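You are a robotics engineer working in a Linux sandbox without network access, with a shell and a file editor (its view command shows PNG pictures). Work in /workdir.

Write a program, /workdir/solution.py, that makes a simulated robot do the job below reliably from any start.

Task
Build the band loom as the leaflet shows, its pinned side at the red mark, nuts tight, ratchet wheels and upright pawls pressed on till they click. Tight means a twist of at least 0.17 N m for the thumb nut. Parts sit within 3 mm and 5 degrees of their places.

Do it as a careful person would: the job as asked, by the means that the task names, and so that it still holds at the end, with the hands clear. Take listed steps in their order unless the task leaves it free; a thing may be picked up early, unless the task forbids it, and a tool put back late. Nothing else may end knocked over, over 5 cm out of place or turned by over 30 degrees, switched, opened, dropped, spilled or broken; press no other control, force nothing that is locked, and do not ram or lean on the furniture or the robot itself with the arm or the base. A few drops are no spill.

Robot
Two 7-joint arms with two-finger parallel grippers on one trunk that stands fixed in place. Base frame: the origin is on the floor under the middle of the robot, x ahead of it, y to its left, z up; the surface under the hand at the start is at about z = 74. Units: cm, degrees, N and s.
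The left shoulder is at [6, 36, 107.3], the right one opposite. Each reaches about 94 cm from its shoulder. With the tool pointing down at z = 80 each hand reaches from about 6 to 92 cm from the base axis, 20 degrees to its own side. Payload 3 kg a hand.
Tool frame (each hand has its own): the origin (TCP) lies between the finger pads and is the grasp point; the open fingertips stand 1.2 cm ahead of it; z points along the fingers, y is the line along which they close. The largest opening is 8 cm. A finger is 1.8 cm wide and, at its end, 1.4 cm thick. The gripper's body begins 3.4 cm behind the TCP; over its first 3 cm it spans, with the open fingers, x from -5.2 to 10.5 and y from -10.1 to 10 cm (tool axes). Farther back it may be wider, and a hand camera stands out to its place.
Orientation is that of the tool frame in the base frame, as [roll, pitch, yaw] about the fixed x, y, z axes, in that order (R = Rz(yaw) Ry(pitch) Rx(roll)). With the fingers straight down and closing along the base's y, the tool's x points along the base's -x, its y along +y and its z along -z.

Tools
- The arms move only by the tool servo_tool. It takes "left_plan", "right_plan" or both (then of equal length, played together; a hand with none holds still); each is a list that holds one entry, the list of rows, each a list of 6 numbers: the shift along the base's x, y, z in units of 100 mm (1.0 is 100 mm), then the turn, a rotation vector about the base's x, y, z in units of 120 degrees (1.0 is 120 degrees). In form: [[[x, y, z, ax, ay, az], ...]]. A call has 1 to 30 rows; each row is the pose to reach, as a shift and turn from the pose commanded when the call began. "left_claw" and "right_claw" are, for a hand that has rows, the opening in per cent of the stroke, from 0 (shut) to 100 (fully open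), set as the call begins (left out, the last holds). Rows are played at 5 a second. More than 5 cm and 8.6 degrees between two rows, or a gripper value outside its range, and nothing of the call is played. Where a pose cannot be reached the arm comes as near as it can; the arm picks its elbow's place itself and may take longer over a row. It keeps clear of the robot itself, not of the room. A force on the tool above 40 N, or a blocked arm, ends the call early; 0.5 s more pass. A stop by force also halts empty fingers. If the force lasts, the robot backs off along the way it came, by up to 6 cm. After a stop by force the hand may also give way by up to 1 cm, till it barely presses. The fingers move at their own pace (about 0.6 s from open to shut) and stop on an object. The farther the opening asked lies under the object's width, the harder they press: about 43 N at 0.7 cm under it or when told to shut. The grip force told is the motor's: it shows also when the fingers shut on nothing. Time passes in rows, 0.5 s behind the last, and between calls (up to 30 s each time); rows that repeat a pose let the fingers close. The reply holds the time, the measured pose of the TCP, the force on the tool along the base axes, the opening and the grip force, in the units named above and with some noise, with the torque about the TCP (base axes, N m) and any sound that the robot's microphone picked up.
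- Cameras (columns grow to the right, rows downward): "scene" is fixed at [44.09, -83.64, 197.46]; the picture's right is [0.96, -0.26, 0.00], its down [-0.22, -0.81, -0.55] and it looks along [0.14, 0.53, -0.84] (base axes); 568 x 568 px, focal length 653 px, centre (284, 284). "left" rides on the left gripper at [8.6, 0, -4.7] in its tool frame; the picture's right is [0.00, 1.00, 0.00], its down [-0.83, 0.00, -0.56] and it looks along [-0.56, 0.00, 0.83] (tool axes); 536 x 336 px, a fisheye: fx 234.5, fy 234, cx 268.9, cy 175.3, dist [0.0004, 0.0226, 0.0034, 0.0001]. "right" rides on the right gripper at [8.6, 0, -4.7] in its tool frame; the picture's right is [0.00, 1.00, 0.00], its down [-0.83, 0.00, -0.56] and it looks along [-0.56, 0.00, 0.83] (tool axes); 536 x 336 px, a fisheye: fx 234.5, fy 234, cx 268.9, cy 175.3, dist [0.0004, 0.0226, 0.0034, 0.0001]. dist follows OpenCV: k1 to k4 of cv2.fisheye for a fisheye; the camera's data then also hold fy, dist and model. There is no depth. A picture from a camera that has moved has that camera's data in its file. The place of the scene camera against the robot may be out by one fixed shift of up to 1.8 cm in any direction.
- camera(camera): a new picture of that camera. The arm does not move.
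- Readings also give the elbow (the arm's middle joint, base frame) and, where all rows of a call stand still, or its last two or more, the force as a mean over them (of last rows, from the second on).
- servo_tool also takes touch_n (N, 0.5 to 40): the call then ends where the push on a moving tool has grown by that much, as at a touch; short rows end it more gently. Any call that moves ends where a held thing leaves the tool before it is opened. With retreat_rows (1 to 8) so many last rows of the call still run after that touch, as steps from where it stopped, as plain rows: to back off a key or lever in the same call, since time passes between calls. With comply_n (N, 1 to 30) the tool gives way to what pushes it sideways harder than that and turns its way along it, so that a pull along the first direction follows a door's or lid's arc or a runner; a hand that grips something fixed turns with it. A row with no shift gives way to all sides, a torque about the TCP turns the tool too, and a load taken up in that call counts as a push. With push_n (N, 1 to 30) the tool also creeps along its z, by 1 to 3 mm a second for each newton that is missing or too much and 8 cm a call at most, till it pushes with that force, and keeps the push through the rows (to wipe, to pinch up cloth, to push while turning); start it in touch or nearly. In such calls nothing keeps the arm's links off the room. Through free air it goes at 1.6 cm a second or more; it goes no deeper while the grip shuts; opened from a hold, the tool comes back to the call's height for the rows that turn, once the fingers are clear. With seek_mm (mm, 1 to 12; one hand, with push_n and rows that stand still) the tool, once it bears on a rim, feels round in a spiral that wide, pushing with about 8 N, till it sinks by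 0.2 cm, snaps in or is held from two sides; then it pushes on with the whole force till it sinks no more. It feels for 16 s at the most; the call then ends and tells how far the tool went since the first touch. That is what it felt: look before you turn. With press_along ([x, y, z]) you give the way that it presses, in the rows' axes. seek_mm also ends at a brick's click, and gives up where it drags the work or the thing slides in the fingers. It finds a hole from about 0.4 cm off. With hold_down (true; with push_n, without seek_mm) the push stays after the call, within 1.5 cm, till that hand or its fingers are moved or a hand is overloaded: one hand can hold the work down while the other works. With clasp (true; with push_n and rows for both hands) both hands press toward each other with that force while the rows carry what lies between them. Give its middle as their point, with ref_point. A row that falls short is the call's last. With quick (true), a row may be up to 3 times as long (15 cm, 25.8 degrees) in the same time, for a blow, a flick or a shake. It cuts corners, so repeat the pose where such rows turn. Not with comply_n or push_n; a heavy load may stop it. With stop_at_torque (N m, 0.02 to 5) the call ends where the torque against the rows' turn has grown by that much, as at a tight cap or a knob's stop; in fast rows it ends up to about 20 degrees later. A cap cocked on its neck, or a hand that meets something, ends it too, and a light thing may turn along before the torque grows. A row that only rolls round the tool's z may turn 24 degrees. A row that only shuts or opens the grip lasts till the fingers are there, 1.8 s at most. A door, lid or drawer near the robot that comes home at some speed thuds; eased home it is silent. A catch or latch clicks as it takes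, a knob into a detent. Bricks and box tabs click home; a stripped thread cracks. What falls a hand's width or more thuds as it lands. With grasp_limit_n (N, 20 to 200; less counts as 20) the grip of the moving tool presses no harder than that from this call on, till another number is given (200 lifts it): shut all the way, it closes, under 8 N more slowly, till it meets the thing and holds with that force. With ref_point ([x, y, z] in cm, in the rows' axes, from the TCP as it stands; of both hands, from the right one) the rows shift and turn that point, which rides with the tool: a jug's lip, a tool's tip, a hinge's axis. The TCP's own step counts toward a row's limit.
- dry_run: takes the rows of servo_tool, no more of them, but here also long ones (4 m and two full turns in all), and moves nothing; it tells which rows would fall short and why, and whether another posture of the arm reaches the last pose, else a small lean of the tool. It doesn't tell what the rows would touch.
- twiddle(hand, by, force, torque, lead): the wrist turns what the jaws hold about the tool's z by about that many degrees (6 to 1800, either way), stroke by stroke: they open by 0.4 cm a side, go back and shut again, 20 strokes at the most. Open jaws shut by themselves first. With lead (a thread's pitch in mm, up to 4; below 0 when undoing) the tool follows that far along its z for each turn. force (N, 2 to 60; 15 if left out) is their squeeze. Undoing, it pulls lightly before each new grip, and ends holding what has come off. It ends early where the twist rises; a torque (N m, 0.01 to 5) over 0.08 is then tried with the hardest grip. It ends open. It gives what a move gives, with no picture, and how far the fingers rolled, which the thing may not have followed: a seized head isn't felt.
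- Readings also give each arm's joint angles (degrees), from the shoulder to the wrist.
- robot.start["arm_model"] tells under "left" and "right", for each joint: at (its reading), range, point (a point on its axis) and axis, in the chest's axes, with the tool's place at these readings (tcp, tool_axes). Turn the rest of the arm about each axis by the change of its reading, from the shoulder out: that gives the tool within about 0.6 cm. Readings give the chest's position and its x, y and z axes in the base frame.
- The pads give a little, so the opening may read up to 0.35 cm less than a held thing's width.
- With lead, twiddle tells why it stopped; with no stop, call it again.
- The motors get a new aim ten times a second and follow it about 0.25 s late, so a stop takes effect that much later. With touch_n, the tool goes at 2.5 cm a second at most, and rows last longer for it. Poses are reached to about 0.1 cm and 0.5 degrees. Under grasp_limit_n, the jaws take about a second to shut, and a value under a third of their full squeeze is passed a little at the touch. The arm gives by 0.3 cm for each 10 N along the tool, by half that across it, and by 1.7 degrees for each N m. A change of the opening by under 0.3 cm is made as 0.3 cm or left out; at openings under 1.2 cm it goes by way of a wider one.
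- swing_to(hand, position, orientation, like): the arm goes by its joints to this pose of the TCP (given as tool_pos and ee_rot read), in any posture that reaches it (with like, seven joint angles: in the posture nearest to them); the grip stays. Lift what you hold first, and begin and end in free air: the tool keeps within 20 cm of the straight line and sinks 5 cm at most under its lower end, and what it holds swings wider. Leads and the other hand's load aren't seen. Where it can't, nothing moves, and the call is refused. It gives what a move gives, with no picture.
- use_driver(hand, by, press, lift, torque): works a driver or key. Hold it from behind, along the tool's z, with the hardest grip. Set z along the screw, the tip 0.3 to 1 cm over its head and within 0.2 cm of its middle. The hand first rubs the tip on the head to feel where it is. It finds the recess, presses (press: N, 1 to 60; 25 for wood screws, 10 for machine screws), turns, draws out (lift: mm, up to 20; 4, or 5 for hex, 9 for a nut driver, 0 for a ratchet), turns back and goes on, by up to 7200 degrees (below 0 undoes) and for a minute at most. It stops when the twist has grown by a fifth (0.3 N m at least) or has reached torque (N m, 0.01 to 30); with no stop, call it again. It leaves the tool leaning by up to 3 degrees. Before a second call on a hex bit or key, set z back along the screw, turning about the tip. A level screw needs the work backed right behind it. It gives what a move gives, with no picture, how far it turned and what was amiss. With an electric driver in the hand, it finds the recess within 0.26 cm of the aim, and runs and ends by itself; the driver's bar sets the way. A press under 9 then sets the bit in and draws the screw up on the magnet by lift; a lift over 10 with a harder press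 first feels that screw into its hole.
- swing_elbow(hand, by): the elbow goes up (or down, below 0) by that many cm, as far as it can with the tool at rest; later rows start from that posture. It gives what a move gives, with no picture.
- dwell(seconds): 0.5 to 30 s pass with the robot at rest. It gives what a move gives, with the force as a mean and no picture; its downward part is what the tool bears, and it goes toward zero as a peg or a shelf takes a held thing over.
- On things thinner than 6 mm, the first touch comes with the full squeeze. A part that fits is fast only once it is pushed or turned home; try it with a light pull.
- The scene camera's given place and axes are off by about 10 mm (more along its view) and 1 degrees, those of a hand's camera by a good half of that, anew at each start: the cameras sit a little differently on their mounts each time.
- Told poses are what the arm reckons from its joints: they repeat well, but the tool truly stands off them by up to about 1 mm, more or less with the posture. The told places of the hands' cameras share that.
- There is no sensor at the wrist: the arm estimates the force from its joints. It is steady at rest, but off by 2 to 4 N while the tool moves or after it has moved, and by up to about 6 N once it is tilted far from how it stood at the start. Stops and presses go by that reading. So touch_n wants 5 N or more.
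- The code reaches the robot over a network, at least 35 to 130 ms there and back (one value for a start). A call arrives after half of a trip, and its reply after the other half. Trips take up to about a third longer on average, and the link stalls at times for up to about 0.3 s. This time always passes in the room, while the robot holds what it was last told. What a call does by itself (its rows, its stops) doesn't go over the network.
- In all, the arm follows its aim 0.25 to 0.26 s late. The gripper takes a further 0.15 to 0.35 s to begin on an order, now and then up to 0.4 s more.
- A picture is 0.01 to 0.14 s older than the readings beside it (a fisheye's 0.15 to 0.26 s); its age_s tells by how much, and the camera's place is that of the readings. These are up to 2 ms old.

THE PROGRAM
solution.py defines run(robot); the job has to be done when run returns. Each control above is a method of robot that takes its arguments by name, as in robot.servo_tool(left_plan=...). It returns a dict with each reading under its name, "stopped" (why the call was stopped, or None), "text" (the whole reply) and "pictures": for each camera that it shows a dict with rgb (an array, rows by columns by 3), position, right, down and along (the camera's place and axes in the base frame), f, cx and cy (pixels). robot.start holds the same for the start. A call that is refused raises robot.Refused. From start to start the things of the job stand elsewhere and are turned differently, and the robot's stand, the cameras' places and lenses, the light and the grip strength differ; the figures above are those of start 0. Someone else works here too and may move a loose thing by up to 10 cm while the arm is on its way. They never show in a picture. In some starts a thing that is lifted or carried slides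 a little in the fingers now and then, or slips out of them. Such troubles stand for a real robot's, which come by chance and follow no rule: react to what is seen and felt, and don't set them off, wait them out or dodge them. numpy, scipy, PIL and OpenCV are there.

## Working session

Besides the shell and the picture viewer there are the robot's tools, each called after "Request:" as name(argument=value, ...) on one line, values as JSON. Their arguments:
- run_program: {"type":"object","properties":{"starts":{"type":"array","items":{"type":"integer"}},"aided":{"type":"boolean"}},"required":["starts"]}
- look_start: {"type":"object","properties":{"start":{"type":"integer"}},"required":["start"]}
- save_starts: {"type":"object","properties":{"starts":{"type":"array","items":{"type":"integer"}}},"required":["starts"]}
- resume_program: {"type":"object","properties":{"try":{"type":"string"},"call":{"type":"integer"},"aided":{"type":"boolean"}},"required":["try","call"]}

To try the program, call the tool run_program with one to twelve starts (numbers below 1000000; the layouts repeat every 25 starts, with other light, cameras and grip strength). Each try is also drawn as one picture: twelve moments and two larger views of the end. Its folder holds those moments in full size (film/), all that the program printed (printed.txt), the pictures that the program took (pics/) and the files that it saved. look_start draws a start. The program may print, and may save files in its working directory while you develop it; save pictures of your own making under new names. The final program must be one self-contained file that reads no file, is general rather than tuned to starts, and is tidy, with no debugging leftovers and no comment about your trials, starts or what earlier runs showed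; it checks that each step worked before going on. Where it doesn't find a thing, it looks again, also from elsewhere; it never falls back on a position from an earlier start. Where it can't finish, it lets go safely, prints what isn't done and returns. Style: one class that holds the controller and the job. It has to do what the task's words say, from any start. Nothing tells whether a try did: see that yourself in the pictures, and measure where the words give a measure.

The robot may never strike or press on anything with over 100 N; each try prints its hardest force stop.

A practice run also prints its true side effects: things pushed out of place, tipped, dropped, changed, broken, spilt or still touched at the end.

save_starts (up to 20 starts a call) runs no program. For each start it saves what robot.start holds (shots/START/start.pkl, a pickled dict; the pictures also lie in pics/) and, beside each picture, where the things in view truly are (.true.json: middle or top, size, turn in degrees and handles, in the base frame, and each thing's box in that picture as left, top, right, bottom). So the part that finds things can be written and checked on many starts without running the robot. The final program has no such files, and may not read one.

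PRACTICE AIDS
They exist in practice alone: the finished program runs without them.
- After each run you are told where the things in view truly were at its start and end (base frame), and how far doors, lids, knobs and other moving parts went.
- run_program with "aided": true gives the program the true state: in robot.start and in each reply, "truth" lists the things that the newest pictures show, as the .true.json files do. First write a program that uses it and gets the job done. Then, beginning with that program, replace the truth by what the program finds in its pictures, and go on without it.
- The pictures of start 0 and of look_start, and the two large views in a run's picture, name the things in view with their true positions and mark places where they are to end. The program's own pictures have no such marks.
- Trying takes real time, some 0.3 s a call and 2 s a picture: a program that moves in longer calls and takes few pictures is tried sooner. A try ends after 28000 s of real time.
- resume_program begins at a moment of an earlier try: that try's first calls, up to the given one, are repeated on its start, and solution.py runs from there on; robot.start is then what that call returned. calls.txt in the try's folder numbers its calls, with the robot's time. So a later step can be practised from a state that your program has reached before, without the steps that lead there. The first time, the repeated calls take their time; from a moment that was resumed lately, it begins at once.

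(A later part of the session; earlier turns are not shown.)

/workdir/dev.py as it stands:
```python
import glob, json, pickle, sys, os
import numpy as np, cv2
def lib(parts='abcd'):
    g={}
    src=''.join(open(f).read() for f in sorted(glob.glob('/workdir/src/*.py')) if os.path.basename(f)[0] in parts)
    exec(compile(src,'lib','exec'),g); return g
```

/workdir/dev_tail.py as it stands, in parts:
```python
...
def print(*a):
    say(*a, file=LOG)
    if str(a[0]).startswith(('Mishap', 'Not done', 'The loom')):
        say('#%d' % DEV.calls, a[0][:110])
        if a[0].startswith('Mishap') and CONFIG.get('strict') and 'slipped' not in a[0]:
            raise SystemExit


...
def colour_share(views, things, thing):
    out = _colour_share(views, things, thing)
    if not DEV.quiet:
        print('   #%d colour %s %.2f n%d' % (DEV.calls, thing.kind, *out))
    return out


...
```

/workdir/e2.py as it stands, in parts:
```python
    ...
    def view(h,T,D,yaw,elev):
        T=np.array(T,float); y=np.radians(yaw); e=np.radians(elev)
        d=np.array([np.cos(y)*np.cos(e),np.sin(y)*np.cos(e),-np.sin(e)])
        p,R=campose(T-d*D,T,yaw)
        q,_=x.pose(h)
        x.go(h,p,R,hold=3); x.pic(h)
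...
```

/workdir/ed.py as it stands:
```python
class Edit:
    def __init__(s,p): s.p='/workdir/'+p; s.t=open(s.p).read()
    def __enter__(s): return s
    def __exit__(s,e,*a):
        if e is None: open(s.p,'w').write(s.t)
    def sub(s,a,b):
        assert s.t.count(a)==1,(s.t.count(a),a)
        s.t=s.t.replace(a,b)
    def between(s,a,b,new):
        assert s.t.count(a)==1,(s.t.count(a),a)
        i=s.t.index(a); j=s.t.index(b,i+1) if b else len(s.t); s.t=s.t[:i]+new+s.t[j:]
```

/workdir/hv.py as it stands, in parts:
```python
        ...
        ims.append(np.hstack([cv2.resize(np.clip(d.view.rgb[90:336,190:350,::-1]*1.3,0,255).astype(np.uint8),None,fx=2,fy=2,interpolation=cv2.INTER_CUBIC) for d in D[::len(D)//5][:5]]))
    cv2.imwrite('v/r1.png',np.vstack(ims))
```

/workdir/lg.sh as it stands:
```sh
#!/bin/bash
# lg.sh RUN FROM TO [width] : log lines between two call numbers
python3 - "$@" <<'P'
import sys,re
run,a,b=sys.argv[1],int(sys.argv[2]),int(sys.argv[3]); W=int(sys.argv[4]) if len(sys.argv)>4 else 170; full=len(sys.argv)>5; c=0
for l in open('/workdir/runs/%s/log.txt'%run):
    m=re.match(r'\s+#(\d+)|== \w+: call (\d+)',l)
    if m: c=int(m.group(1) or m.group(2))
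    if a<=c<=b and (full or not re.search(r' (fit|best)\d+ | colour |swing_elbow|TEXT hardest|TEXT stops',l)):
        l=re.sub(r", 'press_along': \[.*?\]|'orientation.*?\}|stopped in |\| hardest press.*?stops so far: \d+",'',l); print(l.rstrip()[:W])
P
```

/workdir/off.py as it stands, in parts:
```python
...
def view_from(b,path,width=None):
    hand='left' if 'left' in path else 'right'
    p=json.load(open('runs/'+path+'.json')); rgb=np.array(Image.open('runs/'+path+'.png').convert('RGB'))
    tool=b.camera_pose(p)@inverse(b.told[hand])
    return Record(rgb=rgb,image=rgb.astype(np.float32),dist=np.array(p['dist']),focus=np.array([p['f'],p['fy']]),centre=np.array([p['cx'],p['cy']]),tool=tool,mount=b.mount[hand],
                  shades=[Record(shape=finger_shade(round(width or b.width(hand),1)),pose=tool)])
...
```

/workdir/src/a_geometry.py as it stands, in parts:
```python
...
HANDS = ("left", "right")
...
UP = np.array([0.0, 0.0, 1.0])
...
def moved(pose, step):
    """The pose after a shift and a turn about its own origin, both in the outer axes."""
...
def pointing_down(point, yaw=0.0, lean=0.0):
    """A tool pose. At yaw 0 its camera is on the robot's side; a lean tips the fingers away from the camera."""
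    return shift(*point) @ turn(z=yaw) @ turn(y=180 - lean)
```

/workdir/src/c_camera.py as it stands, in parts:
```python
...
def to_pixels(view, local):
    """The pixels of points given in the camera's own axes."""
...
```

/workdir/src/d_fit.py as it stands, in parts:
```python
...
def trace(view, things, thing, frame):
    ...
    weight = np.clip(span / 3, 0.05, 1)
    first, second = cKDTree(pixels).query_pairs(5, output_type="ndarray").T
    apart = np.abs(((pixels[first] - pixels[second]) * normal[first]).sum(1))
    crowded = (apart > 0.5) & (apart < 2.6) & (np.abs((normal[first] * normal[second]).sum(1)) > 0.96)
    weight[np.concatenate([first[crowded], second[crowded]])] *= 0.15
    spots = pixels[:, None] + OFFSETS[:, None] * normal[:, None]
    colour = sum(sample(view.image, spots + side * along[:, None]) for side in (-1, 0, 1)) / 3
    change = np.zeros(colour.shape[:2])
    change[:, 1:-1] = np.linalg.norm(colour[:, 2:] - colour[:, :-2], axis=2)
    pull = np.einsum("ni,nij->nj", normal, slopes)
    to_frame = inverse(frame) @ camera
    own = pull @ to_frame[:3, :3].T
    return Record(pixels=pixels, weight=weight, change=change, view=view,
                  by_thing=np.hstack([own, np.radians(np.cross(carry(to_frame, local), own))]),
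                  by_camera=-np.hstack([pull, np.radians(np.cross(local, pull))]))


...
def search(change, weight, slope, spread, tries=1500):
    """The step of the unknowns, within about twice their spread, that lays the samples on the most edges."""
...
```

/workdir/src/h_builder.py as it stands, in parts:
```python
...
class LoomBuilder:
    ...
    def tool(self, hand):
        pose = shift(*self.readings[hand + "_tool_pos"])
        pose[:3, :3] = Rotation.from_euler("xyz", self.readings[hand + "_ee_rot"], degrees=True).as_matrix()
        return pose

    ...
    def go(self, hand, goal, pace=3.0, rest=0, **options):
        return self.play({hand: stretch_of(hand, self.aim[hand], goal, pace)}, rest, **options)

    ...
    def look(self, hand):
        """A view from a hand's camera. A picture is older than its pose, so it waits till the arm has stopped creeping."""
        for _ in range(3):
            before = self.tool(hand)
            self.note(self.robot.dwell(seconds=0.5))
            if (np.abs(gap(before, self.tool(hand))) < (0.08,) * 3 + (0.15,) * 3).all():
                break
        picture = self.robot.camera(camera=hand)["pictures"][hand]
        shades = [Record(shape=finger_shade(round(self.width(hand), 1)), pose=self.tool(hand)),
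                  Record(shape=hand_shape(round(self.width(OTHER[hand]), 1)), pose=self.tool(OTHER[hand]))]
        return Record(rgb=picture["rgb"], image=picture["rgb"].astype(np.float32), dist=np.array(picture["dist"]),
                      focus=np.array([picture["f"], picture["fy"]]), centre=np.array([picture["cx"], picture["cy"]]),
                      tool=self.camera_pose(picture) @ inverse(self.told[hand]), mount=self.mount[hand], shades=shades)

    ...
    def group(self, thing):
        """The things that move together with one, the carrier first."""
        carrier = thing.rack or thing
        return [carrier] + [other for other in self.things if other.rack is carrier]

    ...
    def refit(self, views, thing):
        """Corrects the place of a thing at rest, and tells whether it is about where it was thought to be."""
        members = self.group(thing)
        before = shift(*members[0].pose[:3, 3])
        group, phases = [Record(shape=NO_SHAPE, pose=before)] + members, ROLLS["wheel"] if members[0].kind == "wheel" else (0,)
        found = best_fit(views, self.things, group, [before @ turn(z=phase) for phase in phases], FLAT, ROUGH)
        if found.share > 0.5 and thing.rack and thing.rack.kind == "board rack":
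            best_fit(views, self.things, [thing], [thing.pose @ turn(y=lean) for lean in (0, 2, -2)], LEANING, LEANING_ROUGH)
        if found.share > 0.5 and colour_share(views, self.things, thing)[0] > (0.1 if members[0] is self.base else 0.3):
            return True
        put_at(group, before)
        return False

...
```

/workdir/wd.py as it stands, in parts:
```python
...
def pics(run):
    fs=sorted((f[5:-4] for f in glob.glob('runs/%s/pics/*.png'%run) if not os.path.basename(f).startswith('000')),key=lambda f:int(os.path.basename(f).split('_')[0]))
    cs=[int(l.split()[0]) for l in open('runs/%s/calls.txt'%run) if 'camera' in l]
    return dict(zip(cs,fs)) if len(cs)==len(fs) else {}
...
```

```bash
cd /workdir && cat > ws.py <<'E'
import re,glob,sys
for f in sorted(sum((glob.glob('runs/%s_start*/log.txt'%r) for r in sys.argv[1:]),[])):
    L=open(f).read().split('\n')
    for i,l in enumerate(L):
        q=re.match(r'\s+pick wheel (\w+) at (\[.*?\]) z(\[.*?\])',l)
        if q and eval(q.group(3))[2]>-0.93:
            rest='\n'.join(L[i+1:i+40]); rest=re.split('   pick |   step ',rest)[0]
            c=re.search(r'closed (\w+) w([\d.]+) grip (\d+)',rest); h=re.search(r'held wheel (.*)',rest)
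            print(f[5:-8],q.group(2),eval(q.group(3))[2],c and c.groups(),'LOST' if 'LOST' in rest else '',h and h.group(1))
E
python3 ws.py 032 037 038; grep -h "LOST" runs/03[28]_*/log.txt | awk '{print $2}' | sort | uniq -c;  grep -h "  pick " runs/03[28]_*/log.txt | awk '{print $2}' | sort | uniq -c | tr '\n' ' '
```

```text
032_start26 [92.0, -36.1, 76.7] -0.87 None  [0.0, -0.04, 0.13, 0.0, -0.41, 0.05]
032_start26 [90.8, -14.9, 76.7] -0.84 None  [0.2, -0.0, 0.04, 0.01, -0.26, 0.07]
032_start27 [88.0, -49.8, 76.7] -0.9 None  [-0.03, 0.03, -0.06, 0.0, -0.2, 0.02]
032_start33 [90.7, -36.6, 76.7] -0.9 None  [0.08, 0.09, -0.06, -0.0, -3.02, 0.07]
032_start33 [91.3, -27.7, 76.7] -0.87 None  [-0.19, 0.07, 0.31, 0.01, -2.15, -0.14]
032_start35 [88.9, -50.8, 76.6] -0.9 None  [-0.0, 0.03, 0.01, -0.0, -0.09, 0.04]
032_start37 [89.9, -50.0, 76.7] -0.9 None  [0.01, 0.0, -0.01, 0.02, -0.19, -0.1]
032_start61 [88.9, -19.7, 76.7] -0.9 None  [-0.04, -0.0, -0.08, 0.01, -0.03, -0.05]
032_start61 [91.3, -37.5, 76.7] -0.9 None  [-0.03, 0.01, -0.03, 0.01, -0.08, -0.1]
037_start26 [92.0, -36.1, 76.7] -0.87 ('True', '2.24', '24')  [-0.02, -0.02, 0.04, -0.33, -0.14, 0.56]
037_start26 [90.9, -15.1, 76.7] -0.81 ('False', '4.98', '0')  None
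037_start26 [91.0, -15.1, 76.8] -0.81 ('True', '2.22', '24')  [-0.07, -0.01, 0.1, 0.07, -0.2, -0.06]
038_start101 [92.1, -36.3, 76.7] -0.87 ('True', '2.21', '37')  [-0.09, -0.02, 0.02, 0.24, -0.02, -0.4]
038_start101 [91.0, -15.2, 76.7] -0.87 ('True', '2.21', '38')  [-0.03, 0.07, -0.0, 1.02, -0.29, -1.72]
038_start103 [88.6, -52.3, 76.7] -0.9 ('True', '2.20', '38')  [-0.08, 0.0, 0.08, 0.14, -0.36, -0.25]
038_start103 [90.9, -34.0, 76.7] -0.9 ('True', '2.20', '38')  [-0.19, 0.01, 0.04, -0.36, -0.14, 0.73]
038_start107 [90.2, -47.3, 76.7] -0.9 ('True', '2.23', '36') LOST None
038_start119 [90.5, -31.7, 76.7] -0.9 ('True', '2.24', '33')  [-0.05, 0.03, 0.02, -0.04, -0.21, 0.09]
038_start120 [92.2, -31.1, 76.7] -0.84 ('True', '2.22', '25') LOST None
038_start120 [90.6, -26.8, 76.8] -0.87 ('True', '2.22', '25') LOST None
      6 board
      1 heddle
      2 nut
      1 pawl
      9 rail
      1 roller
      6 wheel
    105 board      23 cloth      59 heddle     126 nut      48 pawl      24 pinned      25 plain     108 rail      57 roller      26 warp      65 wheel 
```

```bash
cd /workdir && ls old; grep -rh "(-26, -30" old/*/g_plan.py | uniq; grep -rn "0.9, 0, 0" old/ | cut -c1-200 | head -5; ./lg.sh 038_start101 420 440 190 full| grep -v TEXT | head -20;  ./lg.sh 038_start105 322 380 190 full| grep -v TEXT | head -50
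```

```text
src1
src2
src_0102
src_0102b
src_0103a
src_0103b
src_0103c
src_0103d
        options = [over((0, 0, 0), (0,), (0, 10, 18, -15, -25), 0, 0.95), over((0.9, 0, 0), (0,), (-26, -30, -33, -36, -40), 1, 1.2)]
        options += [over(0.9 * turn(z=yaw)[:3, 0], (yaw,), (-26, -30, -33, -36, -40), 1, 1.2) for yaw in (0, 11.25)]
old/src_0103b/g_plan.py:62:        options = [over((0, 0, 0), (0,), (0, 10, 18, -15, -25), 0, 0.95), over((0.9, 0, 0), (0,), (-26, -30, -33, -36, -40), 1, 1.2)]
old/src_0102/g_plan.py:50:        options = [over((0, 0, 0), (0,), (0, 10, 18, -15, -25), 0, 0.95), over((0.9, 0, 0), (0,), (-28, -36, -44), 1, 0.95)]
old/src_0103a/g_plan.py:53:        options = [over((0, 0, 0), (0,), (0, 10, 18, -15, -25), 0, 0.95), over((0.9, 0, 0), (0,), (-26, -30, -33, -36, -40), 1, 1.2)]
old/src_0102b/g_plan.py:50:        options = [over((0, 0, 0), (0,), (0, 10, 18, -15, -25), 0, 0.95), over((0.9, 0, 0), (0,), (-26, -30, -33, -36, -40), 1, 1.2)]
   #422 fit110 base share 0.92 n186 step [-0.13, 0.05, 0.13, -0.01, 0.02, 0.04]
   #422 fit111 rail share 0.91 n164 step [0.01, -0.01, -0.19, -0.48, -0.41, 0.14]
   #422 sits rail True
== 11: call 422 t=833 cpu=107
   step set in nut
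   pick nut right at [55.0, -22.3, 75.4] z[0.0, -0.0, -1.0] w2.4 cost 0.8 -> [64.6, 14.4, 86.4]
   #426 best112 of 1 (nut) share 0.70 n47 step [0.06, 0.2, -0.01, -0.01, 0.0, -0.93]
   #426 colour nut 0.93 n122
   #428 servo_tool {'touch_n': 9} stop=row 8 (right hand): the force on the tool passed its limit  r p[54.43, -22.46, 75.28] F[-2.4, 0.1, 0.2] w5.01
   #429 closed False w5.03 grip 0 q[13, 23, 1, 134, -1, 21, -42]
   FIND PART nut [55.02, -22.12, 73.97] rpy [-0.0, -0.0, -0.8]
   #324 fit83 (rail) share 0.89 n90 step [-0.0, 0.02, -0.01, 0.0, 0.26, 0.07]
   #324 best84 of 1 (rail) share 0.89 n89 step [0.0, 0.0, -0.01, -0.0, -0.08, -0.01]
   #324 held rail [-0.0, 0.02, -0.01, 0.0, 0.26, 0.07]
   #328 lined up in 4: miss [-0.035, 0.045, 0.053, -0.378, 0.127, -0.134]
   #329 servo_tool {'touch_n': 7} stop=row 10 (left hand): the force on the tool changed by as muc l p[64.58, -10.53, 87.19] F[-0.2, -1.2, 0.0] w1.43
   #330 servo_tool {'seek_mm': 3, 'push_n': 8} stop=row 3 (left hand): it sank and bears again, or is held from l p[64.62, -10.39, 86.66] F[2.1, -2.3, 0.7] w1.43
   #334 fit85 (rail) share 0.91 n91 step [0.03, -0.03, 0.02, 0.0, -0.18, -0.23]
   #334 best86 of 1 (rail) share 0.75 n75 step [0.01, 0.0, -0.16, -0.0, 1.35, -0.09]
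   #334 held rail [0.03, -0.03, 0.02, 0.0, -0.18, -0.23]
   #334 fit87 base share 0.98 n294 step [-0.01, 0.0, -0.01, -0.01, 0.0, -0.05]
   #337 fit88 (rail) share 0.88 n87 step [-0.03, 0.0, -0.03, -0.01, 0.08, 0.1]
   #337 best89 of 1 (rail) share 0.88 n87 step [-0.06, 0.0, -0.01, -0.0, -0.04, -0.0]
   #337 held rail [-0.03, 0.0, -0.03, -0.01, 0.08, 0.1]
   #339 lined up in 2: miss [0.032, 0.021, 0.011, 0.133, -0.061, -0.018]
   #340 servo_tool {'touch_n': 7} stop=row 11 (left hand): the force on the tool changed by as muc l p[64.59, -10.52, 87.11] F[0.5, -0.6, -1.3] w1.43
   seated rail off [0.11, -0.95, -0.24, 0.44, -0.02, 1.42]
   #345 fit90 base share 0.76 n140 step [0.22, -0.91, -0.09, -0.01, 0.0, 0.04]
   #345 fit91 rail share 0.84 n144 step [0.08, 0.07, -0.07, 0.59, -0.8, 0.14]
   #345 sits rail True
== 10: call 345 t=690 cpu=94
   step set in rail
   pick rail left at [78.0, 60.0, 75.5] z[0.0, 0.0, -1.0] w1.5 cost 1.0 -> [54.2, -7.7, 84.4]
   #351 best92 of 1 (rail) share 0.89 n328 step [0.03, -0.05, 0.03, -0.01, -0.0, -0.09]
   #351 colour rail 0.85 n499
   #354 closed True w1.43 grip 38 q[-11, 63, -10, 66, 12, 51, -23]
   #359 fit93 (rail) share 0.91 n89 step [0.02, 0.01, 0.03, 0.0, -0.22, 0.11]
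   #359 best94 of 1 (rail) share 0.89 n87 step [-0.1, -0.0, 0.04, -0.0, 0.47, 0.07]
   #359 held rail [0.02, 0.01, 0.03, 0.0, -0.22, 0.11]
   #359 fit95 base share 0.93 n108 step [-0.0, 0.09, 0.04, -0.0, 0.0, -0.13]
   #362 fit96 (rail) share 0.92 n91 step [0.01, 0.01, -0.04, -0.0, 0.2, 0.01]
   #362 best97 of 1 (rail) share 0.93 n92 step [-0.08, -0.0, 0.02, 0.0, 0.27, 0.04]
   #362 held rail [0.01, 0.01, -0.04, -0.0, 0.2, 0.01]
   #363 servo_tool {} stop=row 4 (left hand): the force on the tool passed its limit a l p[53.77, -10.35, 88.24] F[-0.6, -0.2, 1.0] w1.43
   #366 lined up in 4: miss [-0.043, 0.028, 0.002, -0.029, -0.046, 0.279]
   #367 servo_tool {'touch_n': 7} stop=row 4 (left hand): the force on the tool changed by as much l p[54.34, -10.27, 88.15] F[0.0, 0.1, -0.7] w1.43
   #368 servo_tool {'seek_mm': 3, 'push_n': 8} stop=row 3 (left hand): it sank and bears again, or is held from l p[54.25, -10.13, 86.42] F[0.3, -1.9, -0.3] w1.43
   #372 fit98 (rail) share 0.79 n77 step [0.05, -0.01, -0.1, -0.0, 0.38, 0.1]
   #372 best99 of 1 (rail) share 0.79 n77 step [-0.05, -0.0, 0.01, 0.01, 0.15, 0.02]
   #372 held rail [0.05, -0.01, -0.1, -0.0, 0.38, 0.1]
   #372 fit100 base share 0.96 n102 step [0.01, -0.0, 0.02, -0.0, -0.01, 0.01]
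   #375 fit101 (rail) share 0.93 n91 step [-0.1, -0.02, 0.17, -0.01, -0.46, 0.04]
   #375 best102 of 1 (rail) share 0.94 n91 step [-0.0, 0.0, -0.01, -0.0, -0.14, -0.02]
   #375 held rail [-0.1, -0.02, 0.17, -0.01, -0.46, 0.04]
   #376 lined up in 1: miss [0.032, -0.002, 0.071, 0.051, -0.233, 0.03]
   seated rail off [-0.03, 0.02, -0.05, -0.23, 0.25, 0.07]
```

```bash
cd /workdir && cat ik.py | head -40; grep -n "#428\|#427" runs/038_start101/log.txt | cut -c1-400; grep -n "#363" runs/038_start105/log.txt | cut -c1-400; sed -n '426,429p' runs/038_start101/calls.txt | cut -c1-250;  sed -n '362,366p' runs/038_start105/calls.txt | cut -c1-250; cat > t1.py <<'E'
from wd import *
ims=[]
for run,cs in (('038_start101',(426,)),('038_start105',(324,362,372))):
    m=pics(run)
    for c in cs:
        im=cv2.imread('runs/'+m[c]+'.png'); im=cv2.resize(im,None,fx=1.5,fy=1.5,interpolation=cv2.INTER_CUBIC); cv2.putText(im,str(c),(4,14),0,.5,(0,255,255),1); ims.append(im)
cv2.imwrite('v/r1.png',np.vstack([np.hstack(ims[:2]),np.hstack(ims[2:])]))
E
python3 t1.py
```

```text
import dev,pickle
globals().update(dev.lib('ab'))
from scipy.optimize import least_squares
st=pickle.load(open('shots/0/start.pkl','rb')); AM=st['arm_model']
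def fk(h,q,pts=False):
    m=AM[h]; T=shift(0,0,107.3); P=[]; A=[]
    for a,p,d in zip(m['axis'],m['point'],np.array(q)-m['at']):
        a=unit(a); P.append(carry(T,p)); A.append(T[:3,:3]@a)
        T=T@shift(*p)@turn(*(a*d))@shift(*-np.array(p))
    t=np.eye(4); t[:3,:3]=Rotation.from_matrix(np.array(m['tool_axes']).T).as_matrix(); t[:3,3]=m['tcp']
    return (T@t,np.array(P),np.array(A)) if pts else T@t
def ik(h,T,q0,pull=True):
    lo,hi=np.array(AM[h]['range']).T; q=np.array(q0,float)
    for i in range(150):
        F,P,A=fk(h,q,True); e=gap(F,T); e[3:]*=.5
        J=np.vstack([np.radians(np.cross(A,F[:3,3]-P)).T,.5*A.T])
        Ji=J.T@np.linalg.inv(J@J.T+.002*np.eye(6))
        x=(q-(lo+hi)/2)/((hi-lo)/2); g=-x**5*8*(i<120)
        d=Ji@e+(np.eye(7)-Ji@J)@g; d*=min(1,10/abs(d).max()); q=np.clip(q+d,lo,hi)
    F,P,A=fk(h,q,True)
    return q,np.linalg.norm(gap(F,T)),np.minimum(q-lo,hi-q).min(),P
if __name__=='__main__':
    rng=np.random.default_rng(0)
    for h,ys,z in (('right',(-26,-5,16),83.7),('left',(-23,-5,13),80.7)):
      for y in ys:
        for name,yaw,lean in (('up',180,-70),('up',180,-90),('down',0,50),('down',0,70)):
            T=pointing_down((54,y,z),yaw,lean); out=[]
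            for k in range(8):
                q0=np.array(AM[h]['at'])+rng.normal(size=7)*(10,10,20,10,100,20,80)
                q,e,m,P=ik(h,T,q0)
                if e<.2 and not any(abs(q-o[1]).max()<30 for o in out): out.append((m,q,P))
            out.sort(key=lambda o:-o[0])
            print(h,y,name,lean,' | '.join('m%.0f q%s elb%s wr%s'%(m,q.round().astype(int).tolist(),P[3].round().astype(int).tolist(),P[4].round().astype(int).tolist()) for m,q,P in out[:2]))
296:   #428 servo_tool {'touch_n': 9} stop=stopped in row 8 (right hand): the force on the tool passed its limit  r p[54.43, -22.46, 75.28] F[-2.4, 0.1, 0.2] w5.01
243:   #363 servo_tool {} stop=stopped in row 4 (left hand): the force on the tool passed its limit a l p[53.77, -10.35, 88.24] F[-0.6, -0.2, 1.0] w1.43
426 847.1 s camera
427 848.3 s servo_tool
428 850.4 s servo_tool
429 851.6 s servo_tool
362 720.9 s camera
363 722.3 s servo_tool
364 723.9 s servo_tool
365 725.4 s servo_tool
366 727.0 s servo_tool
```

View /workdir/v/r1.png

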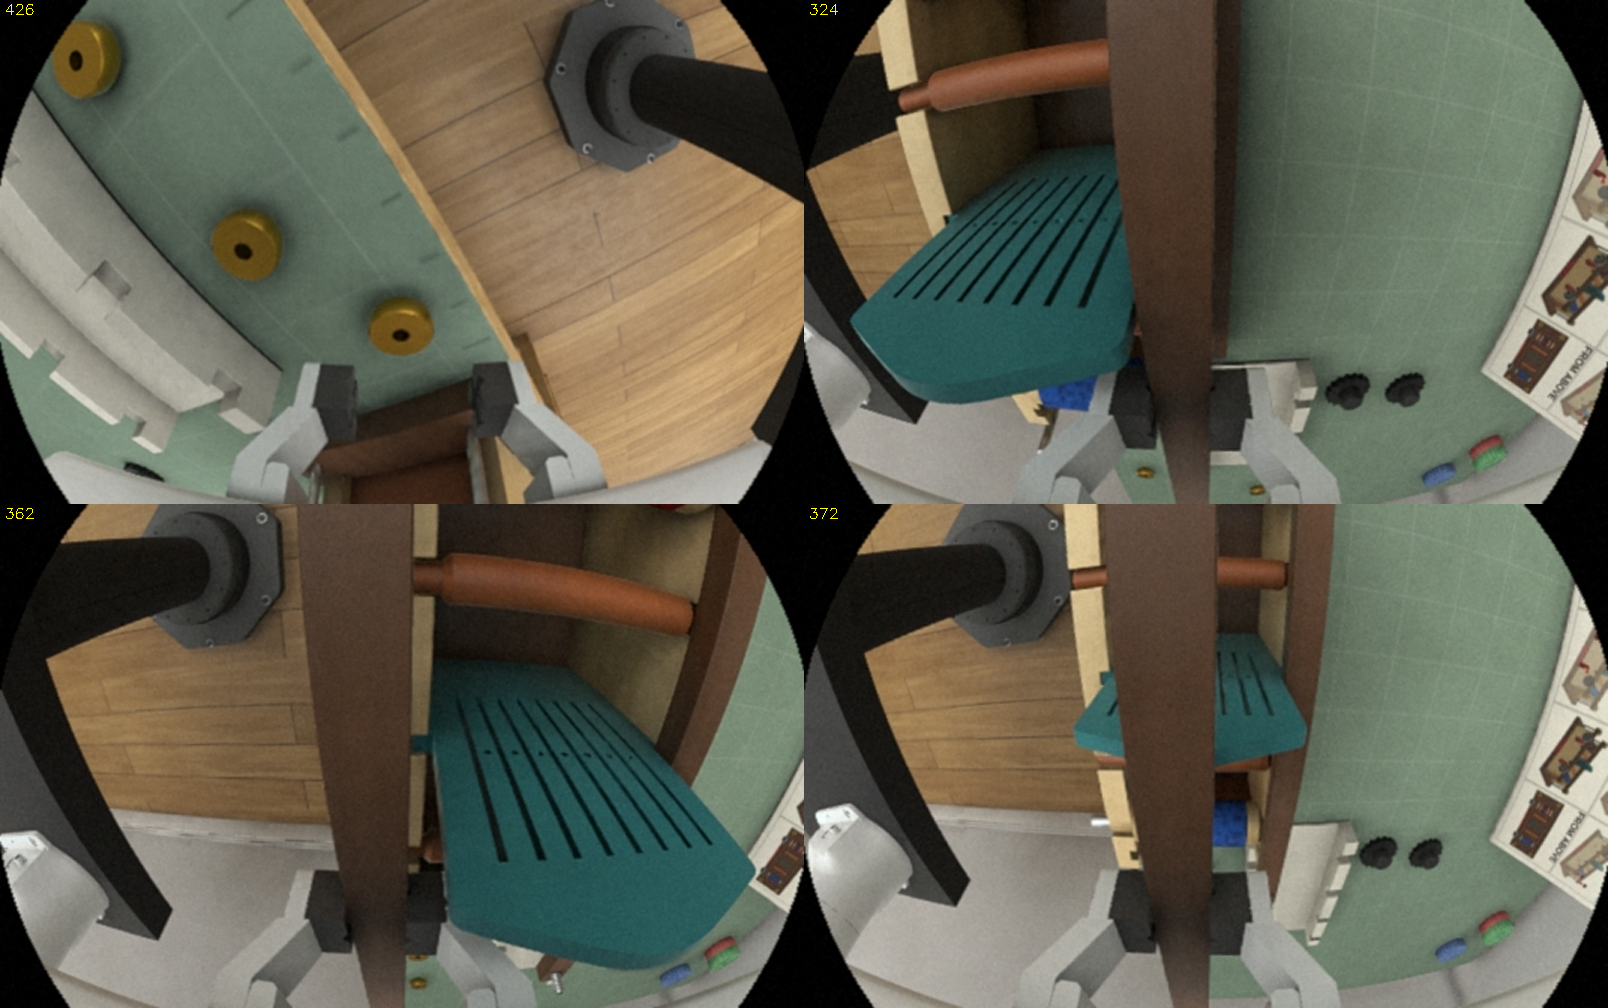

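```bash
cd /workdir && python3 - <<'E'
from ed import *
with Edit('src/c_camera.py') as e:
    print(e.t)
E
cat mk.py; cat s4.py | head -30
```

```text
# ---------------------------------------------------------------- cameras

def to_pixels(view, local):
    """The pixels of points given in the camera's own axes."""
    if view.dist is None:
        scale = 1 / np.maximum(local[..., 2], 1e-3)
    else:
        across = np.maximum(np.hypot(local[..., 0], local[..., 1]), 1e-9)
        angle = np.arctan2(across, local[..., 2])
        scale = angle * np.polyval(np.append(view.dist[::-1], 1), angle ** 2) / across
    return local[..., :2] * scale[..., None] * view.focus + view.centre


def to_rays(view, pixels):
    """Unit rays, in the camera's own axes, through pixels."""
    flat = (np.asarray(pixels, float) - view.centre) / view.focus
    if view.dist is None:
        return unit(np.concatenate([flat, np.ones(flat.shape[:-1] + (1,))], -1))
    bent = np.maximum(np.linalg.norm(flat, axis=-1, keepdims=True), 1e-9)
    angle = bent
    for _ in range(6):
        angle = bent / np.polyval(np.append(view.dist[::-1], 1), angle ** 2)
    return np.concatenate([flat / bent * np.sin(angle), np.cos(angle)], -1)


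def eye(view):
    """The pose of the camera that took a view."""
    return view.tool @ view.mount.pose


def project(view, points):
    return to_pixels(view, carry(inverse(eye(view)), points))


def on_level(view, pixels, height):
    """Where the rays through pixels meet a level plane."""
    camera = eye(view)
    way = to_rays(view, pixels) @ camera[:3, :3].T
    return camera[:3, 3] + way * ((height - camera[2, 3]) / np.minimum(way[..., 2:], -1e-3))


def sample(image, pixels, border=cv2.BORDER_REPLICATE):
    pixels = pixels.astype(np.float32)
    return cv2.remap(image, pixels[..., 0], pixels[..., 1], cv2.INTER_LINEAR, borderMode=border)


def in_picture(view, pixels, margin=4):
    rows, columns = view.rgb.shape[:2]
    inside = ((pixels > margin) & (pixels < (columns - 1 - margin, rows - 1 - margin))).all(-1)
    return inside if view.dist is None else inside & (np.linalg.norm(pixels - view.centre, axis=-1) < 262 - margin)


import glob,sys
src=''.join(open(f).read() for f in sorted(glob.glob('/workdir/src/*.py')))
if len(sys.argv)>1 and sys.argv[1]=='final': pass
else:
    cfg=dict(a.split('=') if '=' in a else (a,1) for a in sys.argv[1:])
    src+=open('/workdir/dev_tail.py').read().replace('__CONFIG__',repr(cfg))
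compile(src,'solution.py','exec')
open('/workdir/solution.py','w').write(src)
V=CONFIG.get('var','a'); FLOOR=float(CONFIG.get('floor',0.3))
act,kind,seat=STEPS[int(CONFIG.get('k',28))]
for g in grips('pawl'):
    if g.usual: g.hold=shift(z=FLOOR-0.3)@g.hold
rail = max((t for t in b.things if t.kind == "rail"), key=lambda t: t.pose[0, 3])
backing = plan_backing(rail, b.base.pose @ seat, b.things)
hand, _ = b.fetch(b.loose(kind), [b.base.pose @ seat], [OTHER[h] for h in backing])
holder = OTHER[hand]
b.travel(hand, DOWN[hand]); b.swing(hand, AHEAD[hand], AHEAD_POSTURE)
print('q',b.readings[hand+'_joint angles'])
b.hover(hand, seat)
print('q',b.readings[hand+'_joint angles'])
b.grasp(rail, backing[holder])
load=b.load[hand]; part=load.part; entry=ENTRY[kind]
def st(tag):
    r=b.readings
    print('%s t%.1f depth %s F%s holder %s F%s click %s | %s'%(tag,r['t'],rnd((inverse(b.base.pose@seat)@part.pose)[:3,3]),r[hand+'_force'],rnd(b.tool(holder)[:3,3]),r[holder+'_force'],b.clicked,(r['stopped'] or '')[:150]))
b.sight(hand,seat); goal=b.base.pose@seat; way=-goal[:3,2]
b.line_up(hand, goal @ shift(float(CONFIG.get("dx",0)),0,entry + 0.4), way)
start,b.clicked=b.aim[hand],False
st('lined')
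b.go(hand, moved(start, way * (entry + 0.55)), 0.25, touch_n=7); st('touch')
if (inverse(goal)@part.pose)[2,3]>0.4:
    b.press(hand,way,3,8); st('seek')
b.refit_load(hand,[b.look(hand)]); st('look')
at=b.aim[hand]
def seen(tag):
    v=[b.look(h) for h in HANDS]; part.pose=b.base.pose@seat
    b.refit_loom(v); part.pose=b.base.pose@seat
    f=best_fit(v,b.things,[part],[part.pose@turn(z=a) for a in (0,10,-10,25,-25,50,-50,90,-90,180)],(0.15,0.15,0.2,2,2,4),(0.1,0.1,0.15,0.5,0.5,4))
```

```bash
cd /workdir && python3 - <<'E'
from ed import *
with Edit('src/c_camera.py') as e:
    e.between('def to_pixels','def eye','''def to_pixels(view, local):
    """The pixels of points given in a fisheye camera's own axes."""
    across = np.maximum(np.hypot(local[..., 0], local[..., 1]), 1e-9)
    angle = np.arctan2(across, local[..., 2])
    scale = angle * np.polyval(np.append(view.dist[::-1], 1), angle ** 2) / across
    return local[..., :2] * scale[..., None] * view.focus + view.centre


def to_rays(view, pixels):
    """Unit rays, in the camera's own axes, through pixels."""
    flat = (np.asarray(pixels, float) - view.centre) / view.focus
    bent = np.maximum(np.linalg.norm(flat, axis=-1, keepdims=True), 1e-9)
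    angle = bent
    for _ in range(6):
        angle = bent / np.polyval(np.append(view.dist[::-1], 1), angle ** 2)
    return np.concatenate([flat / bent * np.sin(angle), np.cos(angle)], -1)


''')
    e.sub('''    return inside if view.dist is None else inside & (np.linalg.norm(pixels - view.centre, axis=-1) < 262 - margin)
''','''    return inside & (np.linalg.norm(pixels - view.centre, axis=-1) < 262 - margin)


def edge_gain(image):
    """How much to strengthen the edges in a picture. A dim or soft picture has weak edges, but also little grain."""
    grain = np.median(np.linalg.norm(np.diff(cv2.blur(image[:, 90:-90], (1, 3)), axis=1), axis=2))
    return 2.5 / np.clip(grain, 1.0, 2.5)
''')
with Edit('src/d_fit.py') as e:
    e.sub('change[:, 1:-1] = np.linalg.norm(','change[:, 1:-1] = view.gain * np.linalg.norm(')
with Edit('src/h_builder.py') as e:
    e.sub('''        return Record(rgb=picture["rgb"], image=picture["rgb"].astype(np.float32), dist=np.array(picture["dist"]),''','''        image = picture["rgb"].astype(np.float32)
        return Record(rgb=picture["rgb"], image=image, gain=edge_gain(image), dist=np.array(picture["dist"]),''')
    e.sub('''        if found.share > 0.5 and colour_share(views, self.things, thing)[0] > (0.1 if members[0] is self.base else 0.3):
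''','''        colour = colour_share(views, self.things, thing)[0]
        if found.share > (0.35 if colour > 0.8 else 0.5) and colour > (0.1 if members[0] is self.base else 0.3):
''')
with Edit('off.py') as e:
    e.sub('image=rgb.astype(np.float32),','image=rgb.astype(np.float32),gain=edge_gain(rgb.astype(np.float32)),')
E
grep -n "on_level" src/*.py; cat src/a_geometry.py | sed -n 1,87p | grep -A8 "def pointing_down"
cat > s5.py <<'E'
b.readings=b.robot.dwell(seconds=.5); b.aim={h:b.tool(h) for h in HANDS}
def st(tag):
    r=b.readings; print(tag,r['left_tool_pos'],r['left_ee_rot'],r['left_force'],r['left_wrist_torque'],[int(q) for q in r['left_joint angles']],(r['stopped'] or '')[:120])
st('start')
T=max((pointing_down((58,-28,88),yaw,lean) for yaw in (90,-90) for lean in (35,-35)),key=lambda T:-T[1,0]+T[1,2])
b.go('right',moved(T,12*UP)); b.go('right',T,rest=2)
top=b.aim['left']
b.look('right'); b.robot.camera(camera='scene')
for k in range(1,12):
    ok=b.go('left',moved(top,-.25*k*UP),.25,rest=3,touch_n=8); st(k)
    if k in(4,8): b.look('right')
    if not ok: break
b.look('right'); b.look('left')
E
python3 mk.py from=038_start105/ck_10.pkl script=s5.py
```

```text
src/c_camera.py:31:def on_level(view, pixels, height):
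def pointing_down(point, yaw=0.0, lean=0.0):
    """A tool pose. At yaw 0 its camera is on the robot's side; a lean tips the fingers away from the camera."""
    return shift(*point) @ turn(z=yaw) @ turn(y=180 - lean)
```

Request:
resume_program(try="038_start105", call=362)

```text
start 105: the program ran to its end; ended at 746 s after 24 calls; force stops 1, the hardest at 41 N; side effects: wr loom rail0 is still touched; picture: runs/039_start105/film.png
truly, at the start (base frame, cm): loom base middle [74.6, -5.3, 80.5], turned -89.0 degrees; pinned side panel middle [71.6, 15.1, 79.3], turned 1.0 degrees; plain side panel middle [71.6, 21.7, 79.3], turned -179.0 degrees; end board middle [81.5, 38.3, 76.9], turned -76.0 degrees; end board middle [82.6, 33.8, 76.9], turned -76.0 degrees; rigid heddle middle [83.8, 28.9, 82.2], turned -76.0 degrees; warp beam middle [68.7, -29.1, 76.9], turned -88.0 degrees; guide roller middle [69.7, -41.0, 76.9], turned -88.0 degrees; top rail middle [56.2, -5.3, 74.6], turned -92.0 degrees; cloth beam middle [68.9, -35.1, 76.9], turned -88.0 degrees; guide roller middle [69.9, -46.0, 76.9], turned -88.0 degrees; top rail middle [62.2, -5.1, 74.6], turned -83.0 degrees; ratchet wheel middle [87.4, -32.4, 75.1], turned -90.0 degrees; pawl middle [65.5, 32.6, 74.6], turned 111.0 degrees; ratchet wheel middle [79.9, -31.4, 75.1], turned 15.0 degrees; pawl middle [71.6, 36.1, 74.6], turned 174.0 degrees
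truly, at the end (base frame, cm): loom base middle [59.1, -7.6, 80.5], turned -90.0 degrees; pinned side panel middle [53.8, -7.7, 79.5], turned -90.0 degrees; plain side panel middle [63.8, -7.6, 79.5], turned 90.0 degrees; end board middle [59.1, -19.9, 78.5], turned 90.0 degrees; end board middle [59.1, 4.5, 78.5], turned 90.0 degrees; rigid heddle middle [59.1, -7.7, 83.8], turned -90.0 degrees; warp beam middle [58.4, 2.2, 83.7], turned -90.0 degrees; guide roller middle [59.2, -12.5, 83.9], turned -90.0 degrees; top rail middle [53.9, -7.9, 87.6], turned -89.0 degrees; cloth beam middle [58.5, -17.5, 83.7], turned -90.0 degrees; guide roller middle [59.2, -2.9, 83.9], turned 90.0 degrees; top rail middle [63.8, -7.6, 85.1], turned -90.0 degrees; ratchet wheel middle [87.4, -32.4, 75.1], turned -90.0 degrees; pawl middle [65.5, 32.6, 74.6], turned 111.0 degrees; ratchet wheel middle [79.9, -31.4, 75.1], turned 15.0 degrees; pawl middle [71.6, 36.1, 74.6], turned 174.0 degrees
```

```bash
cd /workdir && cut -c1-330 runs/039_start105/log.txt | head -20; ls runs/039_start105/pics | tail -12; python3 - <<'E'
import cv2,glob,numpy as np,os
fs=sorted(glob.glob('runs/039_start105/pics/*right.png'),key=lambda f:int(os.path.basename(f).split('_')[0]))[-2:]
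cv2.imwrite('v/r1.png',np.vstack([cv2.resize(cv2.imread(f),None,fx=2.4,fy=2.4,interpolation=cv2.INTER_CUBIC) for f in fs]))
E
```

```text
start [53.8, -10.34, 88.7] [-179.5, -0.1, 90.7] [-0.5, -1.4, 1.2] [0.18, 0.17, 0.16] [32, 33, 13, 99, -9, 48, -39] 
1 [53.79, -10.3, 88.44] [-179.5, -0.1, 90.7] [-0.7, -2.1, -0.4] [0.08, 0.22, 0.06] [32, 33, 13, 99, -9, 48, -39] 
2 [53.81, -10.31, 88.23] [-179.5, -0.1, 90.7] [-0.6, -0.3, 2.0] [-0.07, 0.16, 0.02] [32, 34, 13, 99, -9, 47, -39] 
3 [53.83, -10.33, 88.23] [-179.6, -0.1, 90.8] [-1.9, 1.2, 7.5] [-0.02, 0.15, 0.03] [32, 34, 13, 99, -9, 47, -39] 
4 [53.83, -10.33, 88.22] [-179.7, -0.1, 90.8] [-1.6, 0.8, 10.6] [-0.12, 0.13, 0.03] [32, 34, 13, 99, -9, 47, -39] 
5 [53.83, -10.33, 88.22] [-179.9, -0.1, 90.8] [-3.3, 2.8, 16.3] [-0.12, 0.12, 0.0] [32, 34, 13, 99, -9, 47, -39] 
6 [53.84, -10.34, 88.22] [-179.9, -0.1, 90.8] [-4.6, 4.1, 20.1] [-0.03, 0.13, 0.04] [32, 34, 13, 99, -9, 47, -39] 
7 [53.84, -10.35, 88.22] [-180.0, -0.1, 90.8] [-6.4, 6.0, 25.7] [0.0, 0.15, -0.01] [32, 34, 13, 99, -9, 47, -39] 
8 [53.85, -10.36, 88.22] [-180.0, -0.1, 90.8] [-7.5, 7.1, 29.4] [0.02, 0.16, 0.02] [32, 34, 13, 99, -10, 47, -39] 
9 [53.85, -10.42, 88.22] [179.9, -0.1, 90.8] [-9.0, 8.8, 34.9] [0.06, 0.18, 0.03] [32, 34, 13, 99, -10, 47, -39] 
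   #365 servo_tool {'touch_n': 8} stop=stopped in row 2 (left hand): the force on the tool passed its limit a l p[53.92, -10.48, 88.24] F[-0.1, -1.4, 3.4] w1.43
10 [53.92, -10.48, 88.24] [179.9, -0.1, 90.8] [-0.1, -1.4, 3.4] [0.14, 0.11, -0.08] [32, 34, 13, 99, -10, 47, -38] stopped in row 2 (left hand): the force on the tool passed its limit at 41 N (the readings are from after the stop); the
== end: call 369 t=746 cpu=1
412_right.json
412_right.png
413_scene.json
413_scene.png
419_right.json
419_right.png
425_right.json
425_right.png
429_right.json
429_right.png
431_left.json
431_left.png
```

View /workdir/v/r1.png

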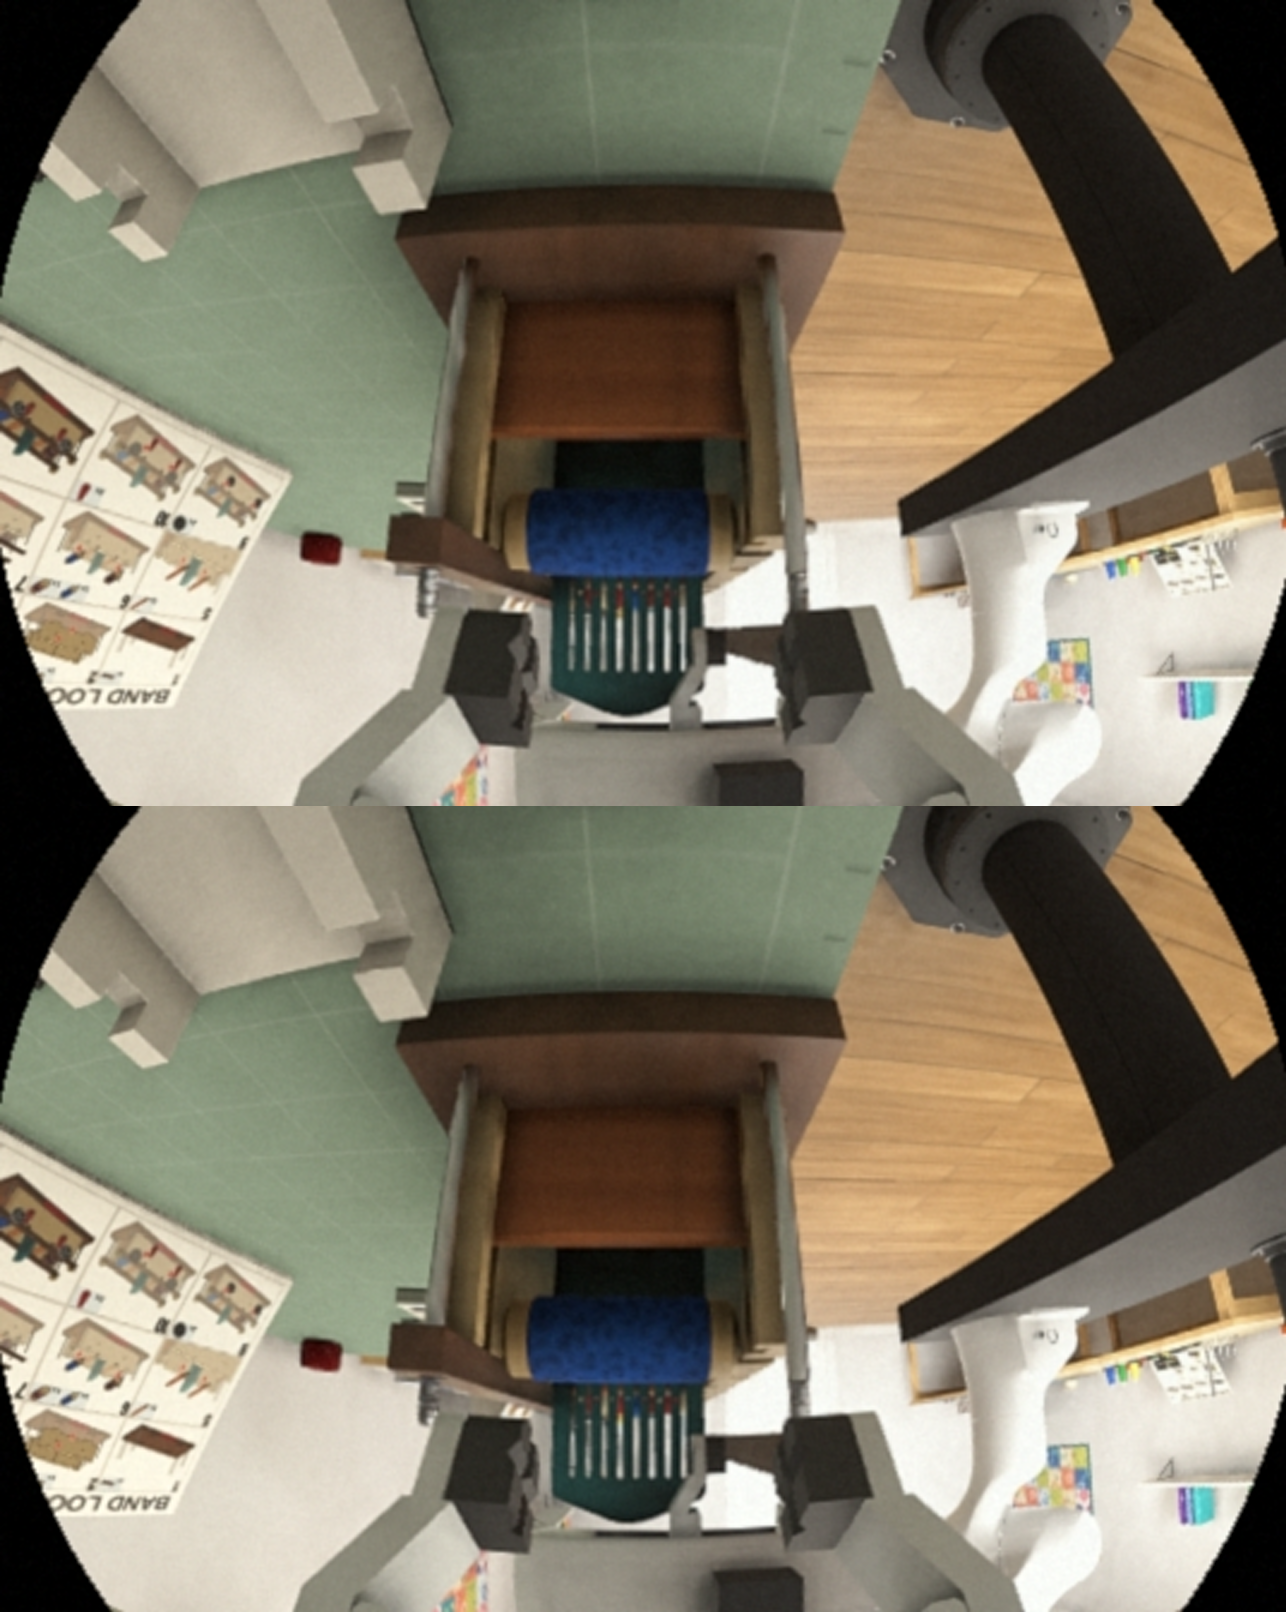

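```bash
cd /workdir && ./lg.sh 038_start116 195 290 175 | grep -v "TEXT" | head -36; ./lg.sh 038_start119 335 366 175 | grep -v "TEXT" | head -20
```

```text
   #195 servo_tool {'touch_n': 7} stop=row 7 (right hand): the force on the tool changed by as muc r p[59.66, 7.15, 80.82] F[0.6, -0.4, 1.1] w0.72
   seated board off [0.07, 0.04, -0.04, 0.45, -0.05, -0.05]
   #199 sits board True
== 04: call 199 t=396 cpu=62
   step set in heddle
   pick heddle left at [76.7, 31.8, 88.6] z[-0.0, 0.0, -1.0] w0.6 cost 0.6 -> [59.7, -4.9, 76.0]
   #206 closed True w0.60 grip 42 q[18, 42, -18, 86, 11, 54, 8]
   #210 held heddle [0.24, 0.02, -0.49, 0.08, 0.03, 0.37] SLID
   #212 lined up in 2: miss [-0.003, -0.005, 0.047, -0.012, 0.002, -0.041]
   #213 servo_tool {'touch_n': 7} stop=row 4 (left hand): the force on the tool changed by as much l p[60.06, -4.94, 98.61] F[0.7, 2.0, -0.5] w0.60
   #217 held heddle [-0.03, 0.04, -0.05, -0.08, -0.1, 0.15] SLID
   #221 lined up in 4: miss [0.071, 0.045, 0.015, 0.124, -0.212, 0.209]
   #222 servo_tool {'touch_n': 7} stop=row 5 (left hand): the force on the tool changed by as much l p[60.03, -5.03, 98.44] F[0.9, 1.8, -1.5] w0.60
   #226 held heddle [0.04, -0.03, -0.13, -0.03, -4.98, -0.14] SLID
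   #230 lined up in 4: miss [0.044, -0.029, -0.003, -0.101, -0.225, 0.079]
   #232 servo_tool {'touch_n': 7} stop=row 7 (left hand): the force on the tool changed by as much l p[60.03, -4.93, 90.14] F[0.1, 1.3, -1.5] w0.60
Mishap: the heddle did not go home.
== rec234: call 234 t=508 cpu=65
   #237 held heddle [0.07, 0.01, -0.01, 0.05, 0.03, 0.01] SLID
   #239 servo_tool {'touch_n': 6} stop=row 4 (left hand): the force on the tool changed by as much l p[71.93, -6.09, 88.09] F[-0.1, 4.3, -0.4] w0.60
   FIND PART heddle [72.0, -6.0, 74.0] rpy [0.0, 0.0, 180.0]
   #265 fallen heddle share 0.94 from [72.33, -5.97, 73.95] rpy [-0.0, -31.0, 0.3] to [72.2, -6.11, 74.13] rpy [-0.0, -32.9, -0.6]
   FIND AGAIN base
   found base moved [-0.3, 0.1, -0.1, -0.0, -0.1, -0.7]
== 04: call 268 t=568 cpu=69
   step set in heddle
   pick heddle right at [66.8, -6.0, 85.0] z[-0.26, 0.0, -0.97] w7.7 cost 6.0 -> [59.5, -4.8, 76.0]
   #277 closed True w7.56 grip 42 q[38, 47, -18, 81, 20, 68, 14]
   #282 held heddle [-0.01, 0.03, 0.06, -0.01, 0.01, -0.07]
   #286 lined up in 4: miss [-0.005, -0.057, 0.06, -0.191, -0.141, 0.032]
   #288 servo_tool {'touch_n': 7} stop=row 7 (right hand): the force on the tool changed by as muc r p[59.63, -3.48, 88.25] F[2.2, 0.7, 2.3] w7.56
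   seated heddle off [-0.03, -0.0, 0.06, -0.14, 0.19, -0.13]
   #340 closed True w3.69 grip 34 q[16, 42, -13, 105, 16, 33, -8]
   #344 held warp [0.08, 0.04, 0.04, -0.01, 0.42, 0.44]
   #347 lined up in 3: miss [-0.015, -0.016, -0.087, -0.104, -0.152, 0.006]
   #348 servo_tool {'touch_n': 7} stop=row 5 (right hand): the force on the tool changed by as muc r p[59.91, -0.53, 85.35] F[0.4, 2.8, -0.1] w3.69
   #349 servo_tool {'seek_mm': 3, 'push_n': 8} stop=row 3 (right hand): it sank and bears again, or is held fro r p[60.16, -0.45, 84.63] F[0.1, 1.7, 1.0] w3.69
   #352 held warp [-0.08, -0.04, -0.1, -0.04, 9.97, -0.49] SLID
   #356 lined up in 4: miss [0.081, -0.059, -0.034, -0.114, 0.185, -0.045]
   #357 servo_tool {'touch_n': 7} stop=row 4 (right hand): the force on the tool changed by as muc r p[59.8, -0.52, 85.43] F[-0.5, 4.7, -1.2] w3.70
   #358 servo_tool {'seek_mm': 4, 'push_n': 8} stop=row 3 (right hand): it sank and bears again, or is held fro r p[59.69, -0.26, 84.63] F[-0.2, 2.2, 1.8] w3.69
   #361 held warp [-0.06, 0.0, -0.1, 0.06, 9.94, 0.47] SLID
   #362 lined up in 1: miss [0.015, 0.018, 0.0, -0.052, -0.16, -0.044]
   seated warp off [0.02, 0.05, -0.0, -0.37, 0.13, 0.08]
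```

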